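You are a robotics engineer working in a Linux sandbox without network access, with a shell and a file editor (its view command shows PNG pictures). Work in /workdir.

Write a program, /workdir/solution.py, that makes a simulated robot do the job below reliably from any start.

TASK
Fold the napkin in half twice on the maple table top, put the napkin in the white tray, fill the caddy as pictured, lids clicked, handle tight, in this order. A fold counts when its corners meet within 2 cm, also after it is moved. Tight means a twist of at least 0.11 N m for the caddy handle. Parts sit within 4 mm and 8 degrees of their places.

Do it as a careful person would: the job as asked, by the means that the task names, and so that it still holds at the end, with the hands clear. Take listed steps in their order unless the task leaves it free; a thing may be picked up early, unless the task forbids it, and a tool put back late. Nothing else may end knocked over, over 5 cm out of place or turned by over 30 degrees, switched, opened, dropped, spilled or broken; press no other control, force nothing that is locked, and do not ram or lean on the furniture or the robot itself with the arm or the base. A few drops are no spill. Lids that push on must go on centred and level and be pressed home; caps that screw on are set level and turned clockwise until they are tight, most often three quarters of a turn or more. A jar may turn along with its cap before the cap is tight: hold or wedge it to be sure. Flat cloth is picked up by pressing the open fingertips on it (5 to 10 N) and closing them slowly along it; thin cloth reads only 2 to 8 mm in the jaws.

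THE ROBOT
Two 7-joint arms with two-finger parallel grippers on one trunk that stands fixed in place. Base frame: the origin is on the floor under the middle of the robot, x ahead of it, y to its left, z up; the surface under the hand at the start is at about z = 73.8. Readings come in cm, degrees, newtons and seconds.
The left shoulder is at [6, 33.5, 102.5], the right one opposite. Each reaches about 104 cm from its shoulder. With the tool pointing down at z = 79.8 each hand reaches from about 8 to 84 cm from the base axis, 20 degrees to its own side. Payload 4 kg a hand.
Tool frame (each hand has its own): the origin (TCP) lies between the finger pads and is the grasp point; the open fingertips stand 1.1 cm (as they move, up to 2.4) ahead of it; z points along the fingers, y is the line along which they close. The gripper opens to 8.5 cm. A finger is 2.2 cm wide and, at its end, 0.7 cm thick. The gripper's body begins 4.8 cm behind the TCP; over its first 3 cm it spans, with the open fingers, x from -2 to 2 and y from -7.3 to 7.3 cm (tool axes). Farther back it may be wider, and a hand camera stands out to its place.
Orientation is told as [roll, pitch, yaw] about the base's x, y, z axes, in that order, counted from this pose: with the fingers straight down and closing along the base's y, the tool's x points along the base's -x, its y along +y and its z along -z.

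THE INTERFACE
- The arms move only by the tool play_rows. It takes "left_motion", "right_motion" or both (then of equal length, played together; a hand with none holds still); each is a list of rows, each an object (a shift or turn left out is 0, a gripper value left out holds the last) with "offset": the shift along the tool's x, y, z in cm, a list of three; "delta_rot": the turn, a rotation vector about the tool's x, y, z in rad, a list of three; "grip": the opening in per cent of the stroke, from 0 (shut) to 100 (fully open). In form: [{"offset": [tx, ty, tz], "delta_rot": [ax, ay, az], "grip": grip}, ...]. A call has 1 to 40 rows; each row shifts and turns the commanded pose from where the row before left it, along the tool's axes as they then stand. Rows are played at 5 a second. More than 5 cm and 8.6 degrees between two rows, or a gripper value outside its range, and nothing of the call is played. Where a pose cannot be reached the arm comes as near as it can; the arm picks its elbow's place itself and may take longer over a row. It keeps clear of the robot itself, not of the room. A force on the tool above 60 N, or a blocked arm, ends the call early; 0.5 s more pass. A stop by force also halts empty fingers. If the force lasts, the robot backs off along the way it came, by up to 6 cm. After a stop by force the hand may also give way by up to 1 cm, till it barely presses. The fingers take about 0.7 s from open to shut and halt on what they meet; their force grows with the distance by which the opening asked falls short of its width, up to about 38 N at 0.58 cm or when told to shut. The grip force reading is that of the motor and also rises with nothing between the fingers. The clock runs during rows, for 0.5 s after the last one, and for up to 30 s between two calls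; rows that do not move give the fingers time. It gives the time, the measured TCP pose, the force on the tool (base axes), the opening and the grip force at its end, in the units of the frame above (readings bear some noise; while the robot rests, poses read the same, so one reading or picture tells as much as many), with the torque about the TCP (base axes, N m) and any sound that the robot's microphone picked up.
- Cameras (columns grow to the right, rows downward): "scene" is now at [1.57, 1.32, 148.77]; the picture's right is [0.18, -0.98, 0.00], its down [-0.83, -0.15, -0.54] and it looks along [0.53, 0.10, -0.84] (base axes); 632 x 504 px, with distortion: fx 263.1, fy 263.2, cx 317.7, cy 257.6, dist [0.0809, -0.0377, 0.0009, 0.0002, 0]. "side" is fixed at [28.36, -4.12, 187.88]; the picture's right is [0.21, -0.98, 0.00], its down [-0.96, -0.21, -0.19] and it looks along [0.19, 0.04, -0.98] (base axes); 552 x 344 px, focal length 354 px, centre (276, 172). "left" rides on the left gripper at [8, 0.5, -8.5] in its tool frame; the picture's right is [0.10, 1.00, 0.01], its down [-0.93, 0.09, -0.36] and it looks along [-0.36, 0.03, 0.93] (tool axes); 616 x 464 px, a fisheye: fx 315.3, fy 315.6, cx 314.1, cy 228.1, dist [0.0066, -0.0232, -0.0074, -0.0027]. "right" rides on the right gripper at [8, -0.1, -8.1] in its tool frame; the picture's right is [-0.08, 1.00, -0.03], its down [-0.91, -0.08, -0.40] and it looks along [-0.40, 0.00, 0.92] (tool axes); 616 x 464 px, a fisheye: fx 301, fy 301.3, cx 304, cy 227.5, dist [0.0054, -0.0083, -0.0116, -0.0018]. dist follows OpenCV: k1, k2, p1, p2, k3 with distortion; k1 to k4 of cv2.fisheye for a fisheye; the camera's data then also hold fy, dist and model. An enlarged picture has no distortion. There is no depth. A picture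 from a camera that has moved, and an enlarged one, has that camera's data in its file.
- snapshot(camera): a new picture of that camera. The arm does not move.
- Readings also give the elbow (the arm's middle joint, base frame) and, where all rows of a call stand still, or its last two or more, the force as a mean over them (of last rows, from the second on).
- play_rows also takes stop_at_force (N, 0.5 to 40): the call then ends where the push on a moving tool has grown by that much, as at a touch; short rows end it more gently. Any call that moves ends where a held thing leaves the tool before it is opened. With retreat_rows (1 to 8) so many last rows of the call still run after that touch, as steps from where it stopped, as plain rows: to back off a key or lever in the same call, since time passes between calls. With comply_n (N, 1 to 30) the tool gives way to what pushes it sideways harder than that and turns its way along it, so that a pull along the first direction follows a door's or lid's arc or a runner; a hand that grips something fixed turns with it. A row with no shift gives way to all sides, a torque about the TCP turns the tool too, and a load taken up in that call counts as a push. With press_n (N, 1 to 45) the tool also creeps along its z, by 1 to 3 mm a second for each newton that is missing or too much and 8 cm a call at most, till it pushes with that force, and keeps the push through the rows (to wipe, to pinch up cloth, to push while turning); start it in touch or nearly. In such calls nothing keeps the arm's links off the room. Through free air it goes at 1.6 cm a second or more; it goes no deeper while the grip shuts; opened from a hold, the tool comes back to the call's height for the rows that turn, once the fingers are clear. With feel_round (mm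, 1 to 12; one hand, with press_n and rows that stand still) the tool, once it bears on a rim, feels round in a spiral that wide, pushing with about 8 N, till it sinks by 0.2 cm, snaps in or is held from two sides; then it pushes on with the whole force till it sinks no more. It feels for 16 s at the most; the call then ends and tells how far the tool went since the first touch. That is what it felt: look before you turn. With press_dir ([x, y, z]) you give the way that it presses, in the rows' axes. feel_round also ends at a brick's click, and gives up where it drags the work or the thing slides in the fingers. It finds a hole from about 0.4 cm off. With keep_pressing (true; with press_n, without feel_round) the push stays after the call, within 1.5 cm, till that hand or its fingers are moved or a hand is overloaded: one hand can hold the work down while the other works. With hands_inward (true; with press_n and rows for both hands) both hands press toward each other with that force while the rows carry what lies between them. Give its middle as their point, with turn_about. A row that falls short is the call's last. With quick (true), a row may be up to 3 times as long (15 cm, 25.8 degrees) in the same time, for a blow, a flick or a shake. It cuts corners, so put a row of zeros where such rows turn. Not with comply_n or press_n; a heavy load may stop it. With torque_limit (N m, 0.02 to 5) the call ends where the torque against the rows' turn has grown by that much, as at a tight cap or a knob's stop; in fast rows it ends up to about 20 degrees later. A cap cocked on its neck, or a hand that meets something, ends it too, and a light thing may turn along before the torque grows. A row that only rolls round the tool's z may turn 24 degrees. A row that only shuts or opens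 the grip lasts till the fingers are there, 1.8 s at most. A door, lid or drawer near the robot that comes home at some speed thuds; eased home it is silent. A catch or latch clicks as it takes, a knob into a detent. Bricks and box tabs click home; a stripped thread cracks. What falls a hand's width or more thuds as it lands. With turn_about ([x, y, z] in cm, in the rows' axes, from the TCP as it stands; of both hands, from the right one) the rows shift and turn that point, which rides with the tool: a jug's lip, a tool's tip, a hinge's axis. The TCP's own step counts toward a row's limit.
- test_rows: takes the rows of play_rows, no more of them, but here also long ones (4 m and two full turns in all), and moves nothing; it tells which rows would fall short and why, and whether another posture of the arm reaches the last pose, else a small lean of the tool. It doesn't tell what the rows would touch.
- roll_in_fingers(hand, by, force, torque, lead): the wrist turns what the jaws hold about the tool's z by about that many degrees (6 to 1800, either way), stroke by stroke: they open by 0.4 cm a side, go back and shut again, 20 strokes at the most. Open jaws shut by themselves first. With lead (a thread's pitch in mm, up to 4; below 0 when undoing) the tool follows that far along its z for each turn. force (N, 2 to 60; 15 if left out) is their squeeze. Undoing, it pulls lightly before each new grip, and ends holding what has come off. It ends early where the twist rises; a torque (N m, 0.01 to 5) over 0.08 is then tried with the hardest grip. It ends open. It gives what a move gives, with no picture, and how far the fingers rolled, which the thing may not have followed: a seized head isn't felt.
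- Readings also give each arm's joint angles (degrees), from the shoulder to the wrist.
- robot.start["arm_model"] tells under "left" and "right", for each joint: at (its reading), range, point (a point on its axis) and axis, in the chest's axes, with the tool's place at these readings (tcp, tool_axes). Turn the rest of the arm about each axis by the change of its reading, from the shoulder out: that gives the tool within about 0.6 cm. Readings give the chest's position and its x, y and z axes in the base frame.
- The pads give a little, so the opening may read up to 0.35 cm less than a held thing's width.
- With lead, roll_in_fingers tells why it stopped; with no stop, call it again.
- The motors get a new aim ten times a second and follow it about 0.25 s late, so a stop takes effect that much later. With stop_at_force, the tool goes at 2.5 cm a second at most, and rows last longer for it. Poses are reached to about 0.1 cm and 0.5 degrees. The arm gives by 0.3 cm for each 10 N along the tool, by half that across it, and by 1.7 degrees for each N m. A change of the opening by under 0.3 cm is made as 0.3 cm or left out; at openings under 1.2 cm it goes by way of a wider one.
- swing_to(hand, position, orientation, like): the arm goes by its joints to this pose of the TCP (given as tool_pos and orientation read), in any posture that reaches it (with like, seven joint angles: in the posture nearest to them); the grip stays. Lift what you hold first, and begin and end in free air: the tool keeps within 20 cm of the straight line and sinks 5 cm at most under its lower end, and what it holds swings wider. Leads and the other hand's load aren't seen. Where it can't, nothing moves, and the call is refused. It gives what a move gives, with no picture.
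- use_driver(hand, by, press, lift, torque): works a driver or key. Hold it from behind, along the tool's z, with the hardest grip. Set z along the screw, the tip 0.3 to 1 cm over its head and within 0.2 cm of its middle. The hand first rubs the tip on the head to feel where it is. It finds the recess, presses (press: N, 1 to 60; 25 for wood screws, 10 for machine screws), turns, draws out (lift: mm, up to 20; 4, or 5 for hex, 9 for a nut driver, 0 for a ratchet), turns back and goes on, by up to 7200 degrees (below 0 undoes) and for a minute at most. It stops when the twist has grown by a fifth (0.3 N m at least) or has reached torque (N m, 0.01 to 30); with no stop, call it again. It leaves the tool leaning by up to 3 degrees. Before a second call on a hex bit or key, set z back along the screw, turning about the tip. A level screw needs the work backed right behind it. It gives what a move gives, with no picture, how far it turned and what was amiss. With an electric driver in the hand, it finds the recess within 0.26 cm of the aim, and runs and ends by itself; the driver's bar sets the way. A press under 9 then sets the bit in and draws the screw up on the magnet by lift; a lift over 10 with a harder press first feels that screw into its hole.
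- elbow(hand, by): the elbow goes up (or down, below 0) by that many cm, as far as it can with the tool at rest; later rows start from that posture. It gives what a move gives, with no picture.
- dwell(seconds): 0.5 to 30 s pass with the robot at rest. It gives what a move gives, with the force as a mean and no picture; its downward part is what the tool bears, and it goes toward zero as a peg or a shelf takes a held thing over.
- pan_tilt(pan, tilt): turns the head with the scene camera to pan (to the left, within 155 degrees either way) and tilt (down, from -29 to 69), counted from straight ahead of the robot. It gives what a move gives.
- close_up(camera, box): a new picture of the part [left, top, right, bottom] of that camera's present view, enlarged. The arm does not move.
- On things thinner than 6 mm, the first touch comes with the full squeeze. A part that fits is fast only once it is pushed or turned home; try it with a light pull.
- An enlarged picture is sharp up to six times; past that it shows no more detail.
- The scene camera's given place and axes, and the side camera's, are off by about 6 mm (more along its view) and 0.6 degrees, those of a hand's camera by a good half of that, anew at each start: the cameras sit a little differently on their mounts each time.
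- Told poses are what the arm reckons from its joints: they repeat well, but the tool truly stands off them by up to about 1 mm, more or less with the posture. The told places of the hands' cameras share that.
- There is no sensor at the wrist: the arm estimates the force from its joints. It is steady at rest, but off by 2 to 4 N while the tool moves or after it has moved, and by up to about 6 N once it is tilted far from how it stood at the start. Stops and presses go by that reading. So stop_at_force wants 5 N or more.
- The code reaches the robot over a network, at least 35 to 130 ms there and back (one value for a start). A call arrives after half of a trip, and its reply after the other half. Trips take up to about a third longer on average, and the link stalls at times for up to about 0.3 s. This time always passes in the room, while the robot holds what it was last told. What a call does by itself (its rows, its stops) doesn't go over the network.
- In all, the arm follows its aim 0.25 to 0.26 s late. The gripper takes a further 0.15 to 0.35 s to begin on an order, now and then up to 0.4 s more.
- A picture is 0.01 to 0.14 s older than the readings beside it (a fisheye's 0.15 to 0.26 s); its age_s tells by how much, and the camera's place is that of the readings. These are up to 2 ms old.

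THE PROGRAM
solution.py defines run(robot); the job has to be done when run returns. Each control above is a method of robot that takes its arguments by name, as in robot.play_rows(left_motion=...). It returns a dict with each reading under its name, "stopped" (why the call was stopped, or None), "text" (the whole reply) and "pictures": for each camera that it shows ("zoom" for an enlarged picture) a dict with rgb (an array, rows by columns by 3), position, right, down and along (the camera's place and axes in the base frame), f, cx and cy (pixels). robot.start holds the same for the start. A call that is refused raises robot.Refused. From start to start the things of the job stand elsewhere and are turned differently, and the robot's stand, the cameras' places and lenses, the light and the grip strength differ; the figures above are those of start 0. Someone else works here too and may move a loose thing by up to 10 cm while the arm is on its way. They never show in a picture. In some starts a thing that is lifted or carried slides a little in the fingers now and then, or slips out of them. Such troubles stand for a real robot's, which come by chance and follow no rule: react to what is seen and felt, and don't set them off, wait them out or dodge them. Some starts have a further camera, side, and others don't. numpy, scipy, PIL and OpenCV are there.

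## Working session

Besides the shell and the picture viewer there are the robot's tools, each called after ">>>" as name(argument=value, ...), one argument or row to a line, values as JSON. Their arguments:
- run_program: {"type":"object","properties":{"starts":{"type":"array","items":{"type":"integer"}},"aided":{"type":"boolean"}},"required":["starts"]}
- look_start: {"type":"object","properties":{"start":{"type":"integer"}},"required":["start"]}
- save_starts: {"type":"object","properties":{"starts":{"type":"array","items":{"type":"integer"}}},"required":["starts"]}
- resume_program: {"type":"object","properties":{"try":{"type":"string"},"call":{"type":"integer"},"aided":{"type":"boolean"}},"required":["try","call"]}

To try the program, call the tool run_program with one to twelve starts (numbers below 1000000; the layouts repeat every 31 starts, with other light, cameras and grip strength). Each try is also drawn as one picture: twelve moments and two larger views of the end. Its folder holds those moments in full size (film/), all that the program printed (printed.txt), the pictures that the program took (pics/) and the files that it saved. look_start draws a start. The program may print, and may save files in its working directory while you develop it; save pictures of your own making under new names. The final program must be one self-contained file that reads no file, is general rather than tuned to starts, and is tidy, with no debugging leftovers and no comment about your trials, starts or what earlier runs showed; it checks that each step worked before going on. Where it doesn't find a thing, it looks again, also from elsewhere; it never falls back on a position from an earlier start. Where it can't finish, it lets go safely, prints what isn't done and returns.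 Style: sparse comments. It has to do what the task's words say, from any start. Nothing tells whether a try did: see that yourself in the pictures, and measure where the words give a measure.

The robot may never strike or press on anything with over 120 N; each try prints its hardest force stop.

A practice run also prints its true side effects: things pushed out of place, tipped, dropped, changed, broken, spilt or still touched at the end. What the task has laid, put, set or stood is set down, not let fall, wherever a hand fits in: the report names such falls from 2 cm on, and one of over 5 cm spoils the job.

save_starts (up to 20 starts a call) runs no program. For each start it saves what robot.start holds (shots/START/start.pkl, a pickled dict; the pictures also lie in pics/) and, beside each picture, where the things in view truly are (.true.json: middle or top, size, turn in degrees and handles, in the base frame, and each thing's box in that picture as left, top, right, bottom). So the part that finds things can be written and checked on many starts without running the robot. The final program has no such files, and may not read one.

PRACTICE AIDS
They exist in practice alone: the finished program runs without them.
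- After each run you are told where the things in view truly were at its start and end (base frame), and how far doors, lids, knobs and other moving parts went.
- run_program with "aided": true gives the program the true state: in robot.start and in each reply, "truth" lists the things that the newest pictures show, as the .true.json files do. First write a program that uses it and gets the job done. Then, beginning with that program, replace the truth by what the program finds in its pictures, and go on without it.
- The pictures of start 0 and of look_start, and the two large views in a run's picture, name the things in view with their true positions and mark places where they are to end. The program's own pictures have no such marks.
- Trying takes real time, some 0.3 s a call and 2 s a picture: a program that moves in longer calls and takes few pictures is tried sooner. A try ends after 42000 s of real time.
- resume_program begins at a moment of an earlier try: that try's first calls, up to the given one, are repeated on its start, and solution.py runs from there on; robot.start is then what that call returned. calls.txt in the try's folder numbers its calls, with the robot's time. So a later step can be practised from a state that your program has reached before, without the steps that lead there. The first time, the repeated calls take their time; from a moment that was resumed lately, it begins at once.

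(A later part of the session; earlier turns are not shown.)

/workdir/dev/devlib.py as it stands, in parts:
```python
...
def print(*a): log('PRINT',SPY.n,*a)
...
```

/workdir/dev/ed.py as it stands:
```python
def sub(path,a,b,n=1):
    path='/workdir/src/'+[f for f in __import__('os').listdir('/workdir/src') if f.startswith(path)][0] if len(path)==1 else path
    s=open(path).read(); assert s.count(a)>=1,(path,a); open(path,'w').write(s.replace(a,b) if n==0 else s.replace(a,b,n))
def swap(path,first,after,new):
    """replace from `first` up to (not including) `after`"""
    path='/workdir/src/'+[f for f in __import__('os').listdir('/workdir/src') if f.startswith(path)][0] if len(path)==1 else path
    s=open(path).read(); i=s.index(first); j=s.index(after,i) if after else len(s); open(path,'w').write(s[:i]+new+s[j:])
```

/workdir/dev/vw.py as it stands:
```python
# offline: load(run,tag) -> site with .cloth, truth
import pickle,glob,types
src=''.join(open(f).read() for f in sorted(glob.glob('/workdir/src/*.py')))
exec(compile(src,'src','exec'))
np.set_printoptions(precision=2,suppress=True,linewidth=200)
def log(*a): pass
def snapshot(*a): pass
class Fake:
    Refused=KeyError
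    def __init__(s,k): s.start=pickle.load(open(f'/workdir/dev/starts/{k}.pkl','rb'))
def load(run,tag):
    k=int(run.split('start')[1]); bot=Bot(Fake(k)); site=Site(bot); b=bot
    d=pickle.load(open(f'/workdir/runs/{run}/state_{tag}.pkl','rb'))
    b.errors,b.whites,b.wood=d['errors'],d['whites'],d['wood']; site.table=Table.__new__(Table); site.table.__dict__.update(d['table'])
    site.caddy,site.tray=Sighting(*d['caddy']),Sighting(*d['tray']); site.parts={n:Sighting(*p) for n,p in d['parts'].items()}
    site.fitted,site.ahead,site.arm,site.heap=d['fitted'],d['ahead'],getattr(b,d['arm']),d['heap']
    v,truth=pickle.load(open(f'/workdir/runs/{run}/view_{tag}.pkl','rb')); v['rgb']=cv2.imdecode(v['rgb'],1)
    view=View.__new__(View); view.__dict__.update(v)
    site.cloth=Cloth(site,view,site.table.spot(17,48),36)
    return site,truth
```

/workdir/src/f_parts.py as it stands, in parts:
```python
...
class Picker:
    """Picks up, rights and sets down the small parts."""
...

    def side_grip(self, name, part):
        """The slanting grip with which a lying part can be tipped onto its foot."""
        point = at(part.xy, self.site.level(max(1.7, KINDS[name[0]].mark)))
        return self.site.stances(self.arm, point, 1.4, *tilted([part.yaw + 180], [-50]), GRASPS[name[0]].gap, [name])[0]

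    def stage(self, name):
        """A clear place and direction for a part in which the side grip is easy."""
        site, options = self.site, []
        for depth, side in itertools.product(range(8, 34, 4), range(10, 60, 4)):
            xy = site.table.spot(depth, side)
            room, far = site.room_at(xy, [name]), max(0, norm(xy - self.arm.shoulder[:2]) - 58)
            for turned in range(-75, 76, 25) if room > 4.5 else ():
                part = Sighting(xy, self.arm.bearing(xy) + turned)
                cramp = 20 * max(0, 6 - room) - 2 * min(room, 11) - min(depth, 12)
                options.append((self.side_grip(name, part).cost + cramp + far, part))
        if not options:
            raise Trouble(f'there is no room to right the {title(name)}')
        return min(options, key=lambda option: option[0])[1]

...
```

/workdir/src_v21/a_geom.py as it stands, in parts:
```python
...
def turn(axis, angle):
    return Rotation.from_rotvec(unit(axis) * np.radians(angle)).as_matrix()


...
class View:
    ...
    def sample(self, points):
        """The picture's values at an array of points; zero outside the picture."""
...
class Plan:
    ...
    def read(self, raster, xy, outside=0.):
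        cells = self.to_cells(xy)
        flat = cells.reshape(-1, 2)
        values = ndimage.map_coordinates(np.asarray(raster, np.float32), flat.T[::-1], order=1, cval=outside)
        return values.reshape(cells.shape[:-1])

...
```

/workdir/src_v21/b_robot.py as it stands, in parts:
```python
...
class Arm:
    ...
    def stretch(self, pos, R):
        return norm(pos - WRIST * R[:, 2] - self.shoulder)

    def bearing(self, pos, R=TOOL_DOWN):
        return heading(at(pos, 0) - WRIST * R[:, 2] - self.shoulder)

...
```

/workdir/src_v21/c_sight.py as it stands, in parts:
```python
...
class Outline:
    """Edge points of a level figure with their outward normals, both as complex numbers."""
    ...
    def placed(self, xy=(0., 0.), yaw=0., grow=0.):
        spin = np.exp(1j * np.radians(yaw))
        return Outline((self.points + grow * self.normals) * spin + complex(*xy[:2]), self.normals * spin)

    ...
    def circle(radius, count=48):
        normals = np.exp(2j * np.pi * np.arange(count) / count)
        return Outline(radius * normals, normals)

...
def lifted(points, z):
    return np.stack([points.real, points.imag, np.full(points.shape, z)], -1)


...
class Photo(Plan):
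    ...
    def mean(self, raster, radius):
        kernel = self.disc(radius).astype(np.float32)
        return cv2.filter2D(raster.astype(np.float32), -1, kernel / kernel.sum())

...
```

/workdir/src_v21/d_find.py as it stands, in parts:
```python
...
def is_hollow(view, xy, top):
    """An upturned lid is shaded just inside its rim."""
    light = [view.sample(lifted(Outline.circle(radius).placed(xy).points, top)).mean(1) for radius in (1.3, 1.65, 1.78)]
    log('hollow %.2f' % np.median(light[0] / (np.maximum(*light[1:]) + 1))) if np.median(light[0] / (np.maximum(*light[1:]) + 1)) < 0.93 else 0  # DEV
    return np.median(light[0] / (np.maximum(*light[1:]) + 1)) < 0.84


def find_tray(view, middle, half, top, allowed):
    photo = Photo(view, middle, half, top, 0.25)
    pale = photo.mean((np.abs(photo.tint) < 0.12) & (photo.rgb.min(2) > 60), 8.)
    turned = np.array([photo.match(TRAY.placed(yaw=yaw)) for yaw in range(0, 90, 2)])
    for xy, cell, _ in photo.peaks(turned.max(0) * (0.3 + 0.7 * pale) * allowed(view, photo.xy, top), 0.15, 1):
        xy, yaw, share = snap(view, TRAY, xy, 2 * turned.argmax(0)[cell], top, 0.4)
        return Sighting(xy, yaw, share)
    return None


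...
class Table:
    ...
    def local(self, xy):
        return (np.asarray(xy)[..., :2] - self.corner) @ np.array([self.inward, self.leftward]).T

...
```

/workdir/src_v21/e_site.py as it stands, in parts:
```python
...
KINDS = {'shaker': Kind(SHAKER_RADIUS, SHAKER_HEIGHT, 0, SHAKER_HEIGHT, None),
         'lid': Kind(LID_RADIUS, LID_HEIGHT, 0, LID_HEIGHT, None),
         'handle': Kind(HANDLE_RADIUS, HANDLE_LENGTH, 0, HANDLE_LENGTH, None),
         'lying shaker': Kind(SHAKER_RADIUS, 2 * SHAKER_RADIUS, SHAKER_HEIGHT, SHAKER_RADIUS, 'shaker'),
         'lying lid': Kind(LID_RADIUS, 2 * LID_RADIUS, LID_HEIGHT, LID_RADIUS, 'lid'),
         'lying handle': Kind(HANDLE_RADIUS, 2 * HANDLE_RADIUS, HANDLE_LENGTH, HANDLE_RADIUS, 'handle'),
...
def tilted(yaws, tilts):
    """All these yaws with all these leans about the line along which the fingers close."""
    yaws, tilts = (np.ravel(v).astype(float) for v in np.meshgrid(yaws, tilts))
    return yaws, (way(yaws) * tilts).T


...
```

```bash
cd /workdir && cat > /tmp/e.py <<'EOF'
exec(open('dev/ed.py').read())
swap('d','    light = [view.sample(lifted(Outline.circle(radius).placed(xy).points, top))','\n\ndef find_tray','''    light = [view.sample(lifted(Outline.circle(radius).placed(xy).points, top)).mean(1) for radius in (1.2, 1.35, 1.5, 1.65)]
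    log('hollow %.2f' % (np.percentile(light, 3) / np.percentile(light, 90))) if np.percentile(light, 3) < 0.78 * np.percentile(light, 90) else 0  # DEV
    return np.percentile(light, 3) < 0.6 * np.percentile(light, 90)
''')
sub('f','def side_grip(self, name, part):','def side_grip(self, name, part, tilt=-50):')
sub('f','*tilted([part.yaw + 180], [-50])','*tilted([part.yaw + 180], [tilt])')
sub('f','''        """A clear place and direction for a part in which the side grip is easy."""
        site, options = self.site, []''','''        """A clear place and direction for a part in which the side grip is easy; an upturned lid is tipped without a turn."""
        site, options, tilts = self.site, [], [-50] if KINDS[name[0]].length else [-50, 40]''')
sub('f','options.append((self.side_grip(name, part).cost + cramp + far, part))','options.append((sum(self.side_grip(name, part, tilt).cost for tilt in tilts) + cramp + far, part))')
EOF
python3 /tmp/e.py; cat > dev/h3.py <<'EOF'
exec(open('dev/vw.py').read())
for k in (239,247,245,236,225,218,229):
    site,truth=load('156_start%d'%k,0); site.heap=[]; p=Picker(site); n=('upturned lid','yellow'); site.parts={}
    st=p.stage(n); print(k,site.table.local(st.xy),round(st.yaw-site.arm.bearing(st.xy)),[(round(s.cost),round(site.arm.stretch(s.pos,s.axes))) for s in (p.side_grip(n,st,t) for t in (-50,40))])
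EOF
python3 dev/h3.py; grep -v '^  #' runs/156_start218/log.txt | cut -c1-130 | grep -v -E '^NAP [0-9]+ call [0-9]+ [0-9.]+$|^take|^slide|^  (half|down|beneath|taken)|^pull|^arc' | awk '/^pinched/{printf "%s ", (NF>7?"HEM":"p"); next} /^stretched/{printf "%s>%s; ", $2,$4; next} {print}' | cut -c1-420 | head -130
```

```text
239 [28. 42.] -50 [(32, 43), (25, 69)]
247 [12. 22.] -50 [(32, 43), (25, 70)]
245 [12. 30.] 50 [(32, 44), (25, 70)]
236 [12. 22.] 50 [(32, 43), (25, 69)]
225 [16. 42.] 50 [(32, 43), (25, 69)]
218 [16. 38.] 50 [(32, 43), (25, 69)]
229 [12. 30.] 50 [(32, 43), (25, 69)]
calib [-0.01 -0.02  0.03  0.3   0.17 -0.22 -0.06  0.17 -0.17  0.04  0.07 -0.24] rms 0.1592536664068784 [12, 10, 7, 12, 9]
CHECK z 0.02 9 [0.07 0.1  0.07 0.12 0.12 0.07 0.09 0.03 0.06]
place Turner left 52 74
place Tower left 42 147
lane 39.66736229316243
strays {'purple lid': 0, 'yellow lid': 0, 'pink lid': 0}
strays {'purple lid': 0, 'pink lid': 0}
strays {'pink lid': 0}
p p 28.5>41.2; p 22.5>31.3; p p 24.4>40.5; slipped ['left']
p 26.2>40.6; p 20.5>30.0; HEM 29.8>31.4; lengths [26.34] span 31.4 side [ 15.49 -16.37]
place Turner right 24 37
  opened -0.8,23.0,-5.3 -1.3,23.4,-4.7 -1.2,55.1,-4.6 -0.2,54.6,-4.8 g 4.0 4.07 call 225
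NAP 16 call 234 0.49 -2.1,24.8,-4.2 -2.4,25.2,-3.3 1.5,54.6,0.2 1.1,54.5,0.2 near [1.  1.  0.4 0.4] spread 30.4
packet [[1.1, 55.1], [-4.4, 24.4]] [ 31.26  16.53 517.07   0.74]
NAP 17 call 242 0.5 -2.6,24.9,-2.6 -2.6,25.4,-1.6 2.2,54.7,0.2 1.8,54.7,0.2 near [1.1 1.1 0.4 0.4] spread 30.4
packet [[1.9, 55.3], [-4.1, 24.7]] [ 31.16  16.56 523.82   0.7 ]
p p 14.2>23.2; NAP 19 call 265 0.31 17.7,29.3,1.8 18.4,27.9,2.3 12.7,48.9,0.1 12.0,48.8,-0.0 near [1.7 1.7 0.6 0.6] spread 21.9
p 19.6>24.1; NAP 20 call 284 0.21 18.0,29.7,2.0 19.5,27.5,1.4 24.9,51.0,4.3 24.2,51.5,3.0 near [2.8 2.8 1.6 1.6] spread 24.4
p 19.4>23.3; NAP 21 call 304 0.17 18.0,29.6,1.6 19.0,27.8,1.8 24.0,53.0,3.6 23.9,51.5,2.6 near [2.1 2.1 1.8 1.8] spread 25.8
p 20.0>22.8; NAP 22 call 324 0.17 22.5,28.1,3.4 23.0,26.0,7.1 23.7,52.4,3.6 23.7,50.6,2.5 near [4.3 4.3 2.1 2.1] spread 26.7
p 13.5>15.6; p p 15.5>22.3; p 16.4>34.8; p 20.7>25.1; HEM 28.8>31.6; lengths [23.06] span 31.5 side [ 17.38 -14.14]
HEM 29.4>31.3; lengths [26.11] span 31.3 side [ 16.68 -15.61]
place Turner right 24 37
  opened -0.9,55.5,-5.2 -1.4,55.4,-5.1 -1.3,24.0,-4.5 -1.1,24.0,-4.9 g 4.05 4.0 call 504
NAP 36 call 513 0.49 1.2,55.2,0.5 1.4,55.2,0.5 -2.3,25.3,-2.9 -2.3,25.2,-3.3 near [0.3 0.3 0.4 0.4] spread 30.5
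packet [[1.1, 55.8], [-4.1, 24.7]] [ 31.58  16.51 525.15   0.86]
NAP 37 call 521 0.5 2.1,55.3,0.6 2.4,55.4,0.5 -2.6,25.4,-1.1 -2.5,25.3,-1.7 near [0.3 0.3 0.6 0.6] spread 30.6
packet [[2.0, 56.1], [-3.4, 24.8]] [ 31.69  16.58 530.78   0.85]
NAP 38 call 537 0.47 2.6,55.2,0.6 2.9,55.2,0.6 -1.0,24.5,2.4 -1.4,24.8,2.1 near [0.3 0.3 0.6 0.6] spread 31.0
  over 2.6,55.3,0.6 2.9,55.3,0.6 2.3,53.1,3.7 1.9,53.1,3.5 g 0.39 0.21 call 539
NAP 39 call 548 0.26 2.5,55.6,0.5 2.6,55.7,0.5 2.8,56.1,0.6 2.2,55.3,0.6 near [0.1 0.1 0.5 0.4] spread 1.0
packet [[2.3, 56.4], [1.2, 39.8]] [ 16.65  17.1  281.45   0.84]
seen spread 1.1
NAP 40 call 551 0.26 2.5,55.6,0.5 2.6,55.7,0.5 2.8,56.1,0.6 2.2,55.3,0.6 near [0.1 0.1 0.5 0.4] spread 1.0
packet [[2.3, 56.4], [1.2, 39.8]] [ 16.65  17.1  281.81   0.85]
place Tower left 41 111
NAP 41 call 559 0.27 -2.5,40.6,0.3 -2.3,40.7,0.4 -2.3,41.1,0.4 -2.6,40.1,0.5 near [0.2 0.2 0.4 0.5] spread 1.0
packet [[-2.9, 41.1], [3.9, 26.0]] [ 16.6   16.72 273.62   0.86]
place Tower left 41 111
NAP 42 call 567 0.27 -3.0,40.0,-0.4 -2.9,40.1,-0.3 -2.7,40.5,-0.2 -3.1,39.6,0.2 near [0.2 0.2 0.4 0.8] spread 1.1
packet [[-3.5, 40.6], [3.6, 25.5]] [ 16.7   16.74 274.75   0.88]
place Tower left 41 111
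track 101 0 [[-2.0, 38.0], [7.0, 60.0], [21.0, 77.0]] [ -69. -115.]
NAP 43 call 602 0.26 23.9,77.5,0.7 24.1,77.5,0.8 24.4,77.1,1.2 23.5,77.8,1.3 near [0.2 0.2 0.6 0.7] spread 1.1
packet [[8.4, 77.6], [8.7, 61.9]] [ 15.67  15.86 240.7    0.8 ]
NAPKIN DONE 1340.8
hole 0.2642924
slid ('handle', 'wooden') (array([0.28, 0.17]), 0.58)
PRINT 633 the wooden handle slid in the fingers; trying again
twists [0.   0.07 0.06 0.05 0.   0.17 0.01 0.06 0.17 0.35] 0.17
twists [0.   0.07 0.06 0.05 0.   0.17 0.01 0.06 0.17 0.35 0.17] 0.14
twists [0.   0.06 0.02 0.17 0.2 ] 0.11
twists [ 0.    0.13  0.12 -0.1   0.15  0.3 ] 0.1
twists [ 0.    0.17 -0.01  0.07  0.13  0.06  0.19  0.15  0.32] 0.11
PRINT 922 the handle does not get tight; trying again
twists [0.   0.19 0.17 0.03 0.13 0.17 0.17 0.28] 0.11
PRINT 1116 the handle does not get tight; trying again
twists [0.   0.12 0.26] 0.12
twists [ 0.    0.09  0.16  0.06  0.2   0.13 -0.1   0.09  0.22  0.03  0.19  0.25] 0.17
twists [ 0.    0.04  0.08 -0.06  0.14  0.03 -0.15  0.23  0.17] 0.07
twists [0.   0.19 0.16 0.13 0.27] 0.11
twists [ 0.    0.23 -0.04  0.03  0.29  0.16] 0.14
PRINT 1345 the handle does not get tight; trying again
twists [ 0.    0.    0.23 -0.06  0.15  0.32] 0.06
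twists [ 0.    0.05  0.17 -0.04  0.22  0.33] 0.11
twists [ 0.    0.05  0.17 -0.04  0.22  0.33 -0.18  0.16  0.24] 0.13
twists [ 0.    0.28 -0.01  0.17  0.29] 0.12
twists [0.   0.1  0.12 0.35] 0.11
twists [ 0.    0.18  0.11 -0.1   0.29  0.28] 0.18
slid ('shaker', 'yellow') (array([-0.1 ,  0.02]), 0.89)
lid 24 -0.14 -0.17
lid 24 -0.0 0.01
lid 24 -0.13 -0.15
lid 24 -0.12 -0.15
END caddy 0.2 1 H 0.00/7.0 S 0.12/3.8 0.04/3.8 0.06/3.8 0.06/3.8 L 0.12/6.9 0.04/6.8 0.06/6.8 0.06/6.8
```

```bash
cd /workdir && ls && wc -l src/*.py && cat dev/mk.sh dev/final.sh dev/ed.py && diff -r src src_v21 | head -60
```

```text
__pycache__
dev
pics
runs
shots
solution.py
src
src_v10
src_v11
src_v12
src_v13
src_v14
src_v15
src_v16
src_v17
src_v18
src_v19
src_v20
src_v21
src_v6
src_v7
src_v8
src_v9
start0
   185 src/a_geom.py
   215 src/b_robot.py
   163 src/c_sight.py
   256 src/d_find.py
   373 src/e_site.py
   312 src/f_parts.py
   206 src/g_caddy.py
   145 src/h_cloth.py
  1041 src/i_napkin.py
    29 src/j_main.py
  2925 total
#!/bin/bash
# mk.sh exp.py : library + dev helpers + experiment -> solution.py
cd /workdir; cat src/*.py dev/devlib.py "$@" > solution.py; python3 -m py_compile solution.py
#!/bin/bash
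cd /workdir; cat src/*.py | grep -v '# DEV$' > solution.py; python3 -m py_compile solution.py; wc solution.py
def sub(path,a,b,n=1):
    path='/workdir/src/'+[f for f in __import__('os').listdir('/workdir/src') if f.startswith(path)][0] if len(path)==1 else path
    s=open(path).read(); assert s.count(a)>=1,(path,a); open(path,'w').write(s.replace(a,b) if n==0 else s.replace(a,b,n))
def swap(path,first,after,new):
    """replace from `first` up to (not including) `after`"""
    path='/workdir/src/'+[f for f in __import__('os').listdir('/workdir/src') if f.startswith(path)][0] if len(path)==1 else path
    s=open(path).read(); i=s.index(first); j=s.index(after,i) if after else len(s); open(path,'w').write(s[:i]+new+s[j:])
diff -r src/d_find.py src_v21/d_find.py
173,175c173,175
<     light = [view.sample(lifted(Outline.circle(radius).placed(xy).points, top)).mean(1) for radius in (1.2, 1.35, 1.5, 1.65)]
<     log('hollow %.2f' % (np.percentile(light, 3) / np.percentile(light, 90))) if np.percentile(light, 3) < 0.78 * np.percentile(light, 90) else 0  # DEV
<     return np.percentile(light, 3) < 0.6 * np.percentile(light, 90)
---
>     light = [view.sample(lifted(Outline.circle(radius).placed(xy).points, top)).mean(1) for radius in (1.3, 1.65, 1.78)]
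>     log('hollow %.2f' % np.median(light[0] / (np.maximum(*light[1:]) + 1))) if np.median(light[0] / (np.maximum(*light[1:]) + 1)) < 0.93 else 0  # DEV
>     return np.median(light[0] / (np.maximum(*light[1:]) + 1)) < 0.84
diff -r src/f_parts.py src_v21/f_parts.py
204c204
<     def side_grip(self, name, part, tilt=-50):
---
>     def side_grip(self, name, part):
207c207
<         return self.site.stances(self.arm, point, 1.4, *tilted([part.yaw + 180], [tilt]), GRASPS[name[0]].gap, [name])[0]
---
>         return self.site.stances(self.arm, point, 1.4, *tilted([part.yaw + 180], [-50]), GRASPS[name[0]].gap, [name])[0]
210,211c210,211
<         """A clear place and direction for a part in which the side grip is easy; an upturned lid is tipped without a turn."""
<         site, options, tilts = self.site, [], [-50] if KINDS[name[0]].length else [-50, 40]
---
>         """A clear place and direction for a part in which the side grip is easy."""
>         site, options = self.site, []
218c218
<                 options.append((sum(self.side_grip(name, part, tilt).cost for tilt in tilts) + cramp + far, part))
---
>                 options.append((self.side_grip(name, part).cost + cramp + far, part))
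```

```bash
cd /workdir && grep -n "def \|^class " src/g_caddy.py && sed -n '/def twist_of/,$p' src/g_caddy.py
```

```text
7:class Assembly:
10:    def __init__(self, picker):
14:    def relocate_caddy(self, view):
25:    def bring(self, goal, skip):
39:    def feel_in(self, stance):
44:    def mount_handle(self):
48:        def goal():
57:    def roll(self, angle, step=23., sink=0., **options):
62:    def wound(self):
66:    def regrip_knob(self, wound=-160.):
78:    def twist_of(self, angle, step):
82:    def tighten(self):
94:    def spin_on(self):
107:    def return_to_knob(self):
118:    def screw_handle(self):
132:    def set_caddy_back(self):
144:    def seat_shaker(self, colour):
148:        def goal():
159:    def set_lid(self, colour):
177:    def press_lid(self, colour, heard):
195:    def close_shaker(self, colour):
202:    def build(self):
    def twist_of(self, angle, step):
        self.roll(angle, step, press_n=6)
        return self.arm.reading('ft_torque')[2]

    def tighten(self):
        """Turn under a light press, which keeps the caddy from turning along; true once the twist is there."""
        twists = [0.]
        while len(twists) < 15 and self.wound() < 105:
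            twists.append(self.twist_of(24, 8))
            if twists[-1] > 0.15 and twists[-1] + twists[-2] > 0.36:
                twist = np.mean([self.twist_of(3, 1.5) for _ in range(10)])
                log('twists', np.array(twists), round(twist, 2))  # DEV
                if twist > 0.18:
                    return True
        return False

    def spin_on(self):
        """Run the handle down its thread in long strokes, as long as the caddy does not turn along."""
        left = 360 * FREE_TURNS
        for _ in range(9):
            before = self.site.caddy.yaw
            self.regrip_knob()
            if left < 20 or abs(wrap(self.site.caddy.yaw - before)) > 15:
                break
            angle = min(left, 155 - self.wound())
            self.arm.play([{'offset': [0, 0, 0.1]}])
            self.roll(angle, sink=THREAD_PITCH * angle / 360)
            left -= angle

    def return_to_knob(self):
        site, picker = self.site, self.picker
        for _ in range(3):
            view = picker.hover(picker.grips(HANDLE, site.caddy._replace(foot=STUD_REST), [0])[0], 4.6)
            if self.relocate_caddy(view) < 0.5:
                break
        if not site.sight(view, HANDLE, site.caddy.xy, 1., STUD_REST - 0.3):
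            del site.fitted[HANDLE]
            raise Trouble('the handle is off the stud')
        self.regrip_knob()

    def screw_handle(self):
        if HANDLE in self.site.fitted:
            self.return_to_knob()
        else:
            self.mount_handle()
            self.home = self.home._replace(xy=self.site.caddy.xy)
            self.spin_on()
        for _ in range(10):
            if self.tighten():
                return self.set_caddy_back()
            self.regrip_knob()
        self.picker.let_go(4.6)
        raise Trouble('the handle does not get tight')

    def set_caddy_back(self):
        """Where the caddy has turned along, lift it by its handle and set it down as it stood."""
        arm, site, home = self.arm, self.site, self.home
        self.regrip_knob(60.)
        if abs(wrap(site.caddy.yaw - home.yaw)) > 10 or norm(site.caddy.xy - home.xy) > 2:
            pos, R = at(home.xy, arm.pos[2]), turn(UP, home.yaw - site.caddy.yaw) @ arm.axes
            arm.shift(0.5 * UP, speed=0.3)
            arm.move(pos + 0.5 * UP, R, speed=0.6)
            arm.move(pos - 0.3 * UP, R, speed=0.2, stop_at_force=6)
            site.caddy = home
        self.picker.let_go(4.6)

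    def seat_shaker(self, colour):
        site, picker, name = self.site, self.picker, ('shaker', colour)
        picker.take(name, picker.chooser(name, Sighting(site.well(colour), 0., foot=WELL_FLOOR)))

        def goal():
            return at(site.well(colour), site.level(WELL_FLOOR + SHAKER_HEIGHT))

        stance = self.bring(goal, [])[1](goal())
        self.arm.move(at(stance.pos, self.arm.pos[2]), stance.axes)
        if picker.lower(stance, 3.) > 0.4 and self.feel_in(stance) > 0.4:
            raise Trouble(f'the {title(name)} did not go into its well')
        picker.check_hold()
        site.fitted[name] = WELL_FLOOR + SHAKER_HEIGHT
        picker.let_go()

    def set_lid(self, colour):
        """Set a lid on its shaker; one that lies there without having clicked is set anew."""
        site, picker, name, shaker = self.site, self.picker, ('lid', colour), ('shaker', colour)
        if site.fitted.pop(name, None):
            site.parts[name] = Sighting(site.well(colour), 0., foot=LID_SEAT)
        picker.take(name, picker.chooser(name, Sighting(site.well(colour), 0., foot=LID_SEAT), [shaker]))
        top = site.level(LID_SEAT + LID_HEIGHT)
        view, seat = self.bring(lambda: at(site.well(colour), top), [shaker])
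        seen = site.sight(view, shaker, site.well(colour), 0.6, WELL_FLOOR)
        log('shaker off well', seen and seen.xy - site.well(colour)) if not seen or norm(seen.xy - site.well(colour)) > 0.2 else 0  # DEV
        stance = seat(at(seen.xy if seen else site.well(colour), top))
        self.arm.move(at(stance.pos, self.arm.pos[2]), stance.axes)
        if picker.lower(stance, 2.2, 8) > 0.3 and self.feel_in(stance) > 0.3:
            raise Trouble(f'the {title(name)} does not sit on its shaker')
        picker.check_hold()
        site.fitted[name] = LID_SEAT + LID_HEIGHT
        picker.let_go(rise=2.6)

    def press_lid(self, colour, heard):
        """Press on the lid with the shut fingertips, harder each time until it clicks, and then home."""
        site, arm = self.site, self.arm
        arm.grip(0)
        R = arm.axes
        pos = at(site.well(colour), site.level(LID_SEAT + LID_HEIGHT)) - tip_reach(0) * R[:, 2]
        pos += R[:, 0] * np.clip(15 * R[2, 0], -1, 1)
        arm.move(pos + 0.4 * UP, R, speed=1.)
        press = functools.partial(arm.play, [{}] * 5, press_dir=(R.T @ -UP).tolist())
        for force in (24, 34, 45):
            press(press_n=force)
            if self.bot.clicks > heard:
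                z = arm.pos[2]  # DEV
                press(press_n=max(force, 30))
                log('lid', force, round(z - pos[2], 2), round(arm.pos[2] - pos[2], 2))  # DEV
                break
        arm.move(pos + 6 * UP, R, speed=2.)

    def close_shaker(self, colour):
        heard = self.bot.clicks
        self.set_lid(colour)
        self.press_lid(colour, heard)
        if self.bot.clicks == heard:
            raise Trouble(f'the {colour} lid did not click')

    def build(self):
        self.picker.persist(self.screw_handle)
        for step in (self.seat_shaker, self.close_shaker):
            for colour in sorted(WELLS, key=lambda colour: -norm(self.site.well(colour) - self.arm.shoulder[:2])):
                self.picker.persist(step, colour)
```

```bash
cd /workdir && sed -n 1,78p src/g_caddy.py; grep -n "twists\|tight\|END" runs/156_start218/log.txt | cut -c1-250 | head -50
```

```text
WELL_FLOOR, STUD_REST, LID_SEAT = 0.8, 3., 6.2
THREAD_PITCH, FREE_TURNS = 0.1, 5.2


class Assembly:
    """Builds the caddy: the handle, then the shakers, then their lids."""

    def __init__(self, picker):
        self.picker, self.site, self.bot, self.arm = picker, picker.site, picker.bot, picker.arm
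        self.home = self.site.caddy

    def relocate_caddy(self, view):
        site = self.site
        top = site.level(CADDY_HEIGHT)
        caddy = (find_caddy(view, site.caddy.xy, 12, top, within(site.caddy.xy, 2))
                 or find_caddy(view, site.caddy.xy, 22, top, site.table.in_view))
        if not caddy:
            raise Trouble('the caddy is not in view')
        moved = norm(caddy.xy - site.caddy.xy) + abs(wrap(caddy.yaw - site.caddy.yaw)) / 12
        site.caddy = caddy
        return moved

    def bring(self, goal, skip):
        """Carry the held part over its goal in the caddy, look at both and give the pose that seats it."""
        picker = self.picker
        for _ in range(3):
            stances = picker.placings(goal(), skip=skip)
            best = int(np.argmin([stance.cost for stance in stances]))
            aside = stances[best]._replace(pos=stances[best].pos - 3 * at(unit(stances[best].axes[:2, 0]), 0))
            view = picker.hover(aside, height=7.5)
            if picker.has_slid(view):
                raise Trouble(f'the {title(picker.name)} slid in the fingers')
            if self.relocate_caddy(view) < 1.5:
                return view, lambda mark: picker.placings(mark, [ALL_ROUND[best]], skip)[0]
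        raise Trouble('the caddy keeps moving')

    def feel_in(self, stance):
        self.arm.play([{}] * 5, press_n=8, feel_round=3, press_dir=(self.arm.axes.T @ -UP).tolist())
        self.arm.move(at(self.arm.pos, stance.pos[2] - 0.4), speed=0.3, stop_at_force=6)
        return self.arm.pos[2] - stance.pos[2]

    def mount_handle(self):
        site, picker = self.site, self.picker
        picker.take(HANDLE, lambda part: picker.grips(HANDLE, part, [0])[0])

        def goal():
            return at(site.caddy.xy, site.level(STUD_REST + HANDLE_LENGTH))

        stance = self.bring(goal, ['caddy'])[1](goal())
        if picker.lower(stance, 2.2) > 0.25 and self.feel_in(stance) > 0.25:
            raise Trouble('the handle did not go on the stud')
        picker.name = None
        site.fitted[HANDLE] = CADDY_HEIGHT + HANDLE_LENGTH

    def roll(self, angle, step=23., sink=0., **options):
        count = int(np.ceil(abs(angle) / step)) or 1
        row = {'delta_rot': [0, 0, np.radians(angle) / count], 'offset': [0, 0, sink / count]}
        return self.arm.play([row] * count, **options)

    def wound(self):
        """How far the wrist has rolled clockwise from its middle."""
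        return self.arm.side * self.arm.joints[6]

    def regrip_knob(self, wound=-160.):
        """Open, roll the wrist back, and shut again round the knob where the picture shows the caddy."""
        arm, site = self.arm, self.site
        arm.grip(4.4)
        self.roll(wound - self.wound())
        self.relocate_caddy(self.bot.look(arm.name))
        arm.move(at(site.caddy.xy, site.level(11.2)), tool(yaw_and_lean(arm.axes)[0]))
        arm.grip(0)
        if arm.gap < 2.2:
            self.picker.let_go(4.6)
            raise Trouble('the fingers missed the knob')

    def twist_of(self, angle, step):
912:twists [0.   0.07 0.06 0.05 0.   0.17 0.01 0.06 0.17 0.35] 0.17
924:twists [0.   0.07 0.06 0.05 0.   0.17 0.01 0.06 0.17 0.35 0.17] 0.14
977:twists [0.   0.06 0.02 0.17 0.2 ] 0.11
1004:twists [ 0.    0.13  0.12 -0.1   0.15  0.3 ] 0.1
1033:twists [ 0.    0.17 -0.01  0.07  0.13  0.06  0.19  0.15  0.32] 0.11
1076:PRINT 922 the handle does not get tight; trying again
1212:twists [0.   0.19 0.17 0.03 0.13 0.17 0.17 0.28] 0.11
1272:PRINT 1116 the handle does not get tight; trying again
1337:twists [0.   0.12 0.26] 0.12
1372:twists [ 0.    0.09  0.16  0.06  0.2   0.13 -0.1   0.09  0.22  0.03  0.19  0.25] 0.17
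1412:twists [ 0.    0.04  0.08 -0.06  0.14  0.03 -0.15  0.23  0.17] 0.07
1451:twists [0.   0.19 0.16 0.13 0.27] 0.11
1494:twists [ 0.    0.23 -0.04  0.03  0.29  0.16] 0.14
1507:PRINT 1345 the handle does not get tight; trying again
1575:twists [ 0.    0.    0.23 -0.06  0.15  0.32] 0.06
1617:twists [ 0.    0.05  0.17 -0.04  0.22  0.33] 0.11
1631:twists [ 0.    0.05  0.17 -0.04  0.22  0.33 -0.18  0.16  0.24] 0.13
1652:twists [ 0.    0.28 -0.01  0.17  0.29] 0.12
1694:twists [0.   0.1  0.12 0.35] 0.11
1722:twists [ 0.    0.18  0.11 -0.1   0.29  0.28] 0.18
1864:END caddy 0.2 1 H 0.00/7.0 S 0.12/3.8 0.04/3.8 0.06/3.8 0.06/3.8 L 0.12/6.9 0.04/6.8 0.06/6.8 0.06/6.8
```

```bash
cd /workdir && for d in runs/15[0-6]_start*; do echo -n "$d: "; grep -h "twists" $d/log.txt | tail -1 | cut -c1-200; echo; done 2>/dev/null | grep twists | tail -40; tail -5 runs/156_start218/printed.txt | cut -c1-600
```

```text
runs/151_start155: twists [ 0.   -0.05 -0.15 -0.04  0.03  0.21  0.1   0.29] 0.21
runs/151_start161: twists [0.   0.23 0.33] 0.4
runs/151_start163: twists [0.   0.05 0.3  0.17 0.05 0.01 0.44 0.21] 0.2
runs/151_start164: twists [0.   0.13 0.4 ] 0.41
runs/151_start168: twists [ 0.   -0.1   0.15  0.29] 0.42
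runs/151_start172: twists [0.   0.16 0.4 ] 0.28
runs/151_start185: twists [0.   0.08 0.47] 0.37
runs/154_start205: twists [0.   0.12 0.23 0.33] 0.34
runs/154_start207: twists [0.   0.15 0.26] 0.31
runs/154_start209: twists [ 0.   -0.21 -0.04 -0.06  0.33  0.36] 0.35
runs/154_start211: twists [0.   0.12 0.17 0.64] 0.46
runs/154_start212: twists [ 0.   -0.09  0.05  0.12  0.37] 0.42
runs/154_start213: twists [0.   0.2  0.35] 0.33
runs/154_start214: twists [ 0.   -0.14  0.1   0.27  0.32] 0.19
runs/156_start218: twists [ 0.    0.18  0.11 -0.1   0.29  0.28] 0.18
runs/156_start219: twists [ 0.   -0.12 -0.04 -0.01  0.11  0.21  0.15  0.15  0.21  0.22] 0.27
runs/156_start221: twists [ 0.   -0.08 -0.1   0.14  0.24] 0.29
runs/156_start225: twists [0.   0.14 0.3 ] 0.32
runs/156_start229: twists [0.   0.16 0.4 ] 0.31
runs/156_start230: twists [0.   0.19 0.3 ] 0.23
runs/156_start234: twists [0.   0.35 0.2 ] 0.38
runs/156_start236: twists [0.   0.25 0.14 0.35] 0.31
runs/156_start239: twists [0.   0.11 0.4 ] 0.27
runs/156_start243: twists [0.   0.04 0.04 0.47] 0.42
runs/156_start245: twists [0.   0.24 0.29] 0.19
```

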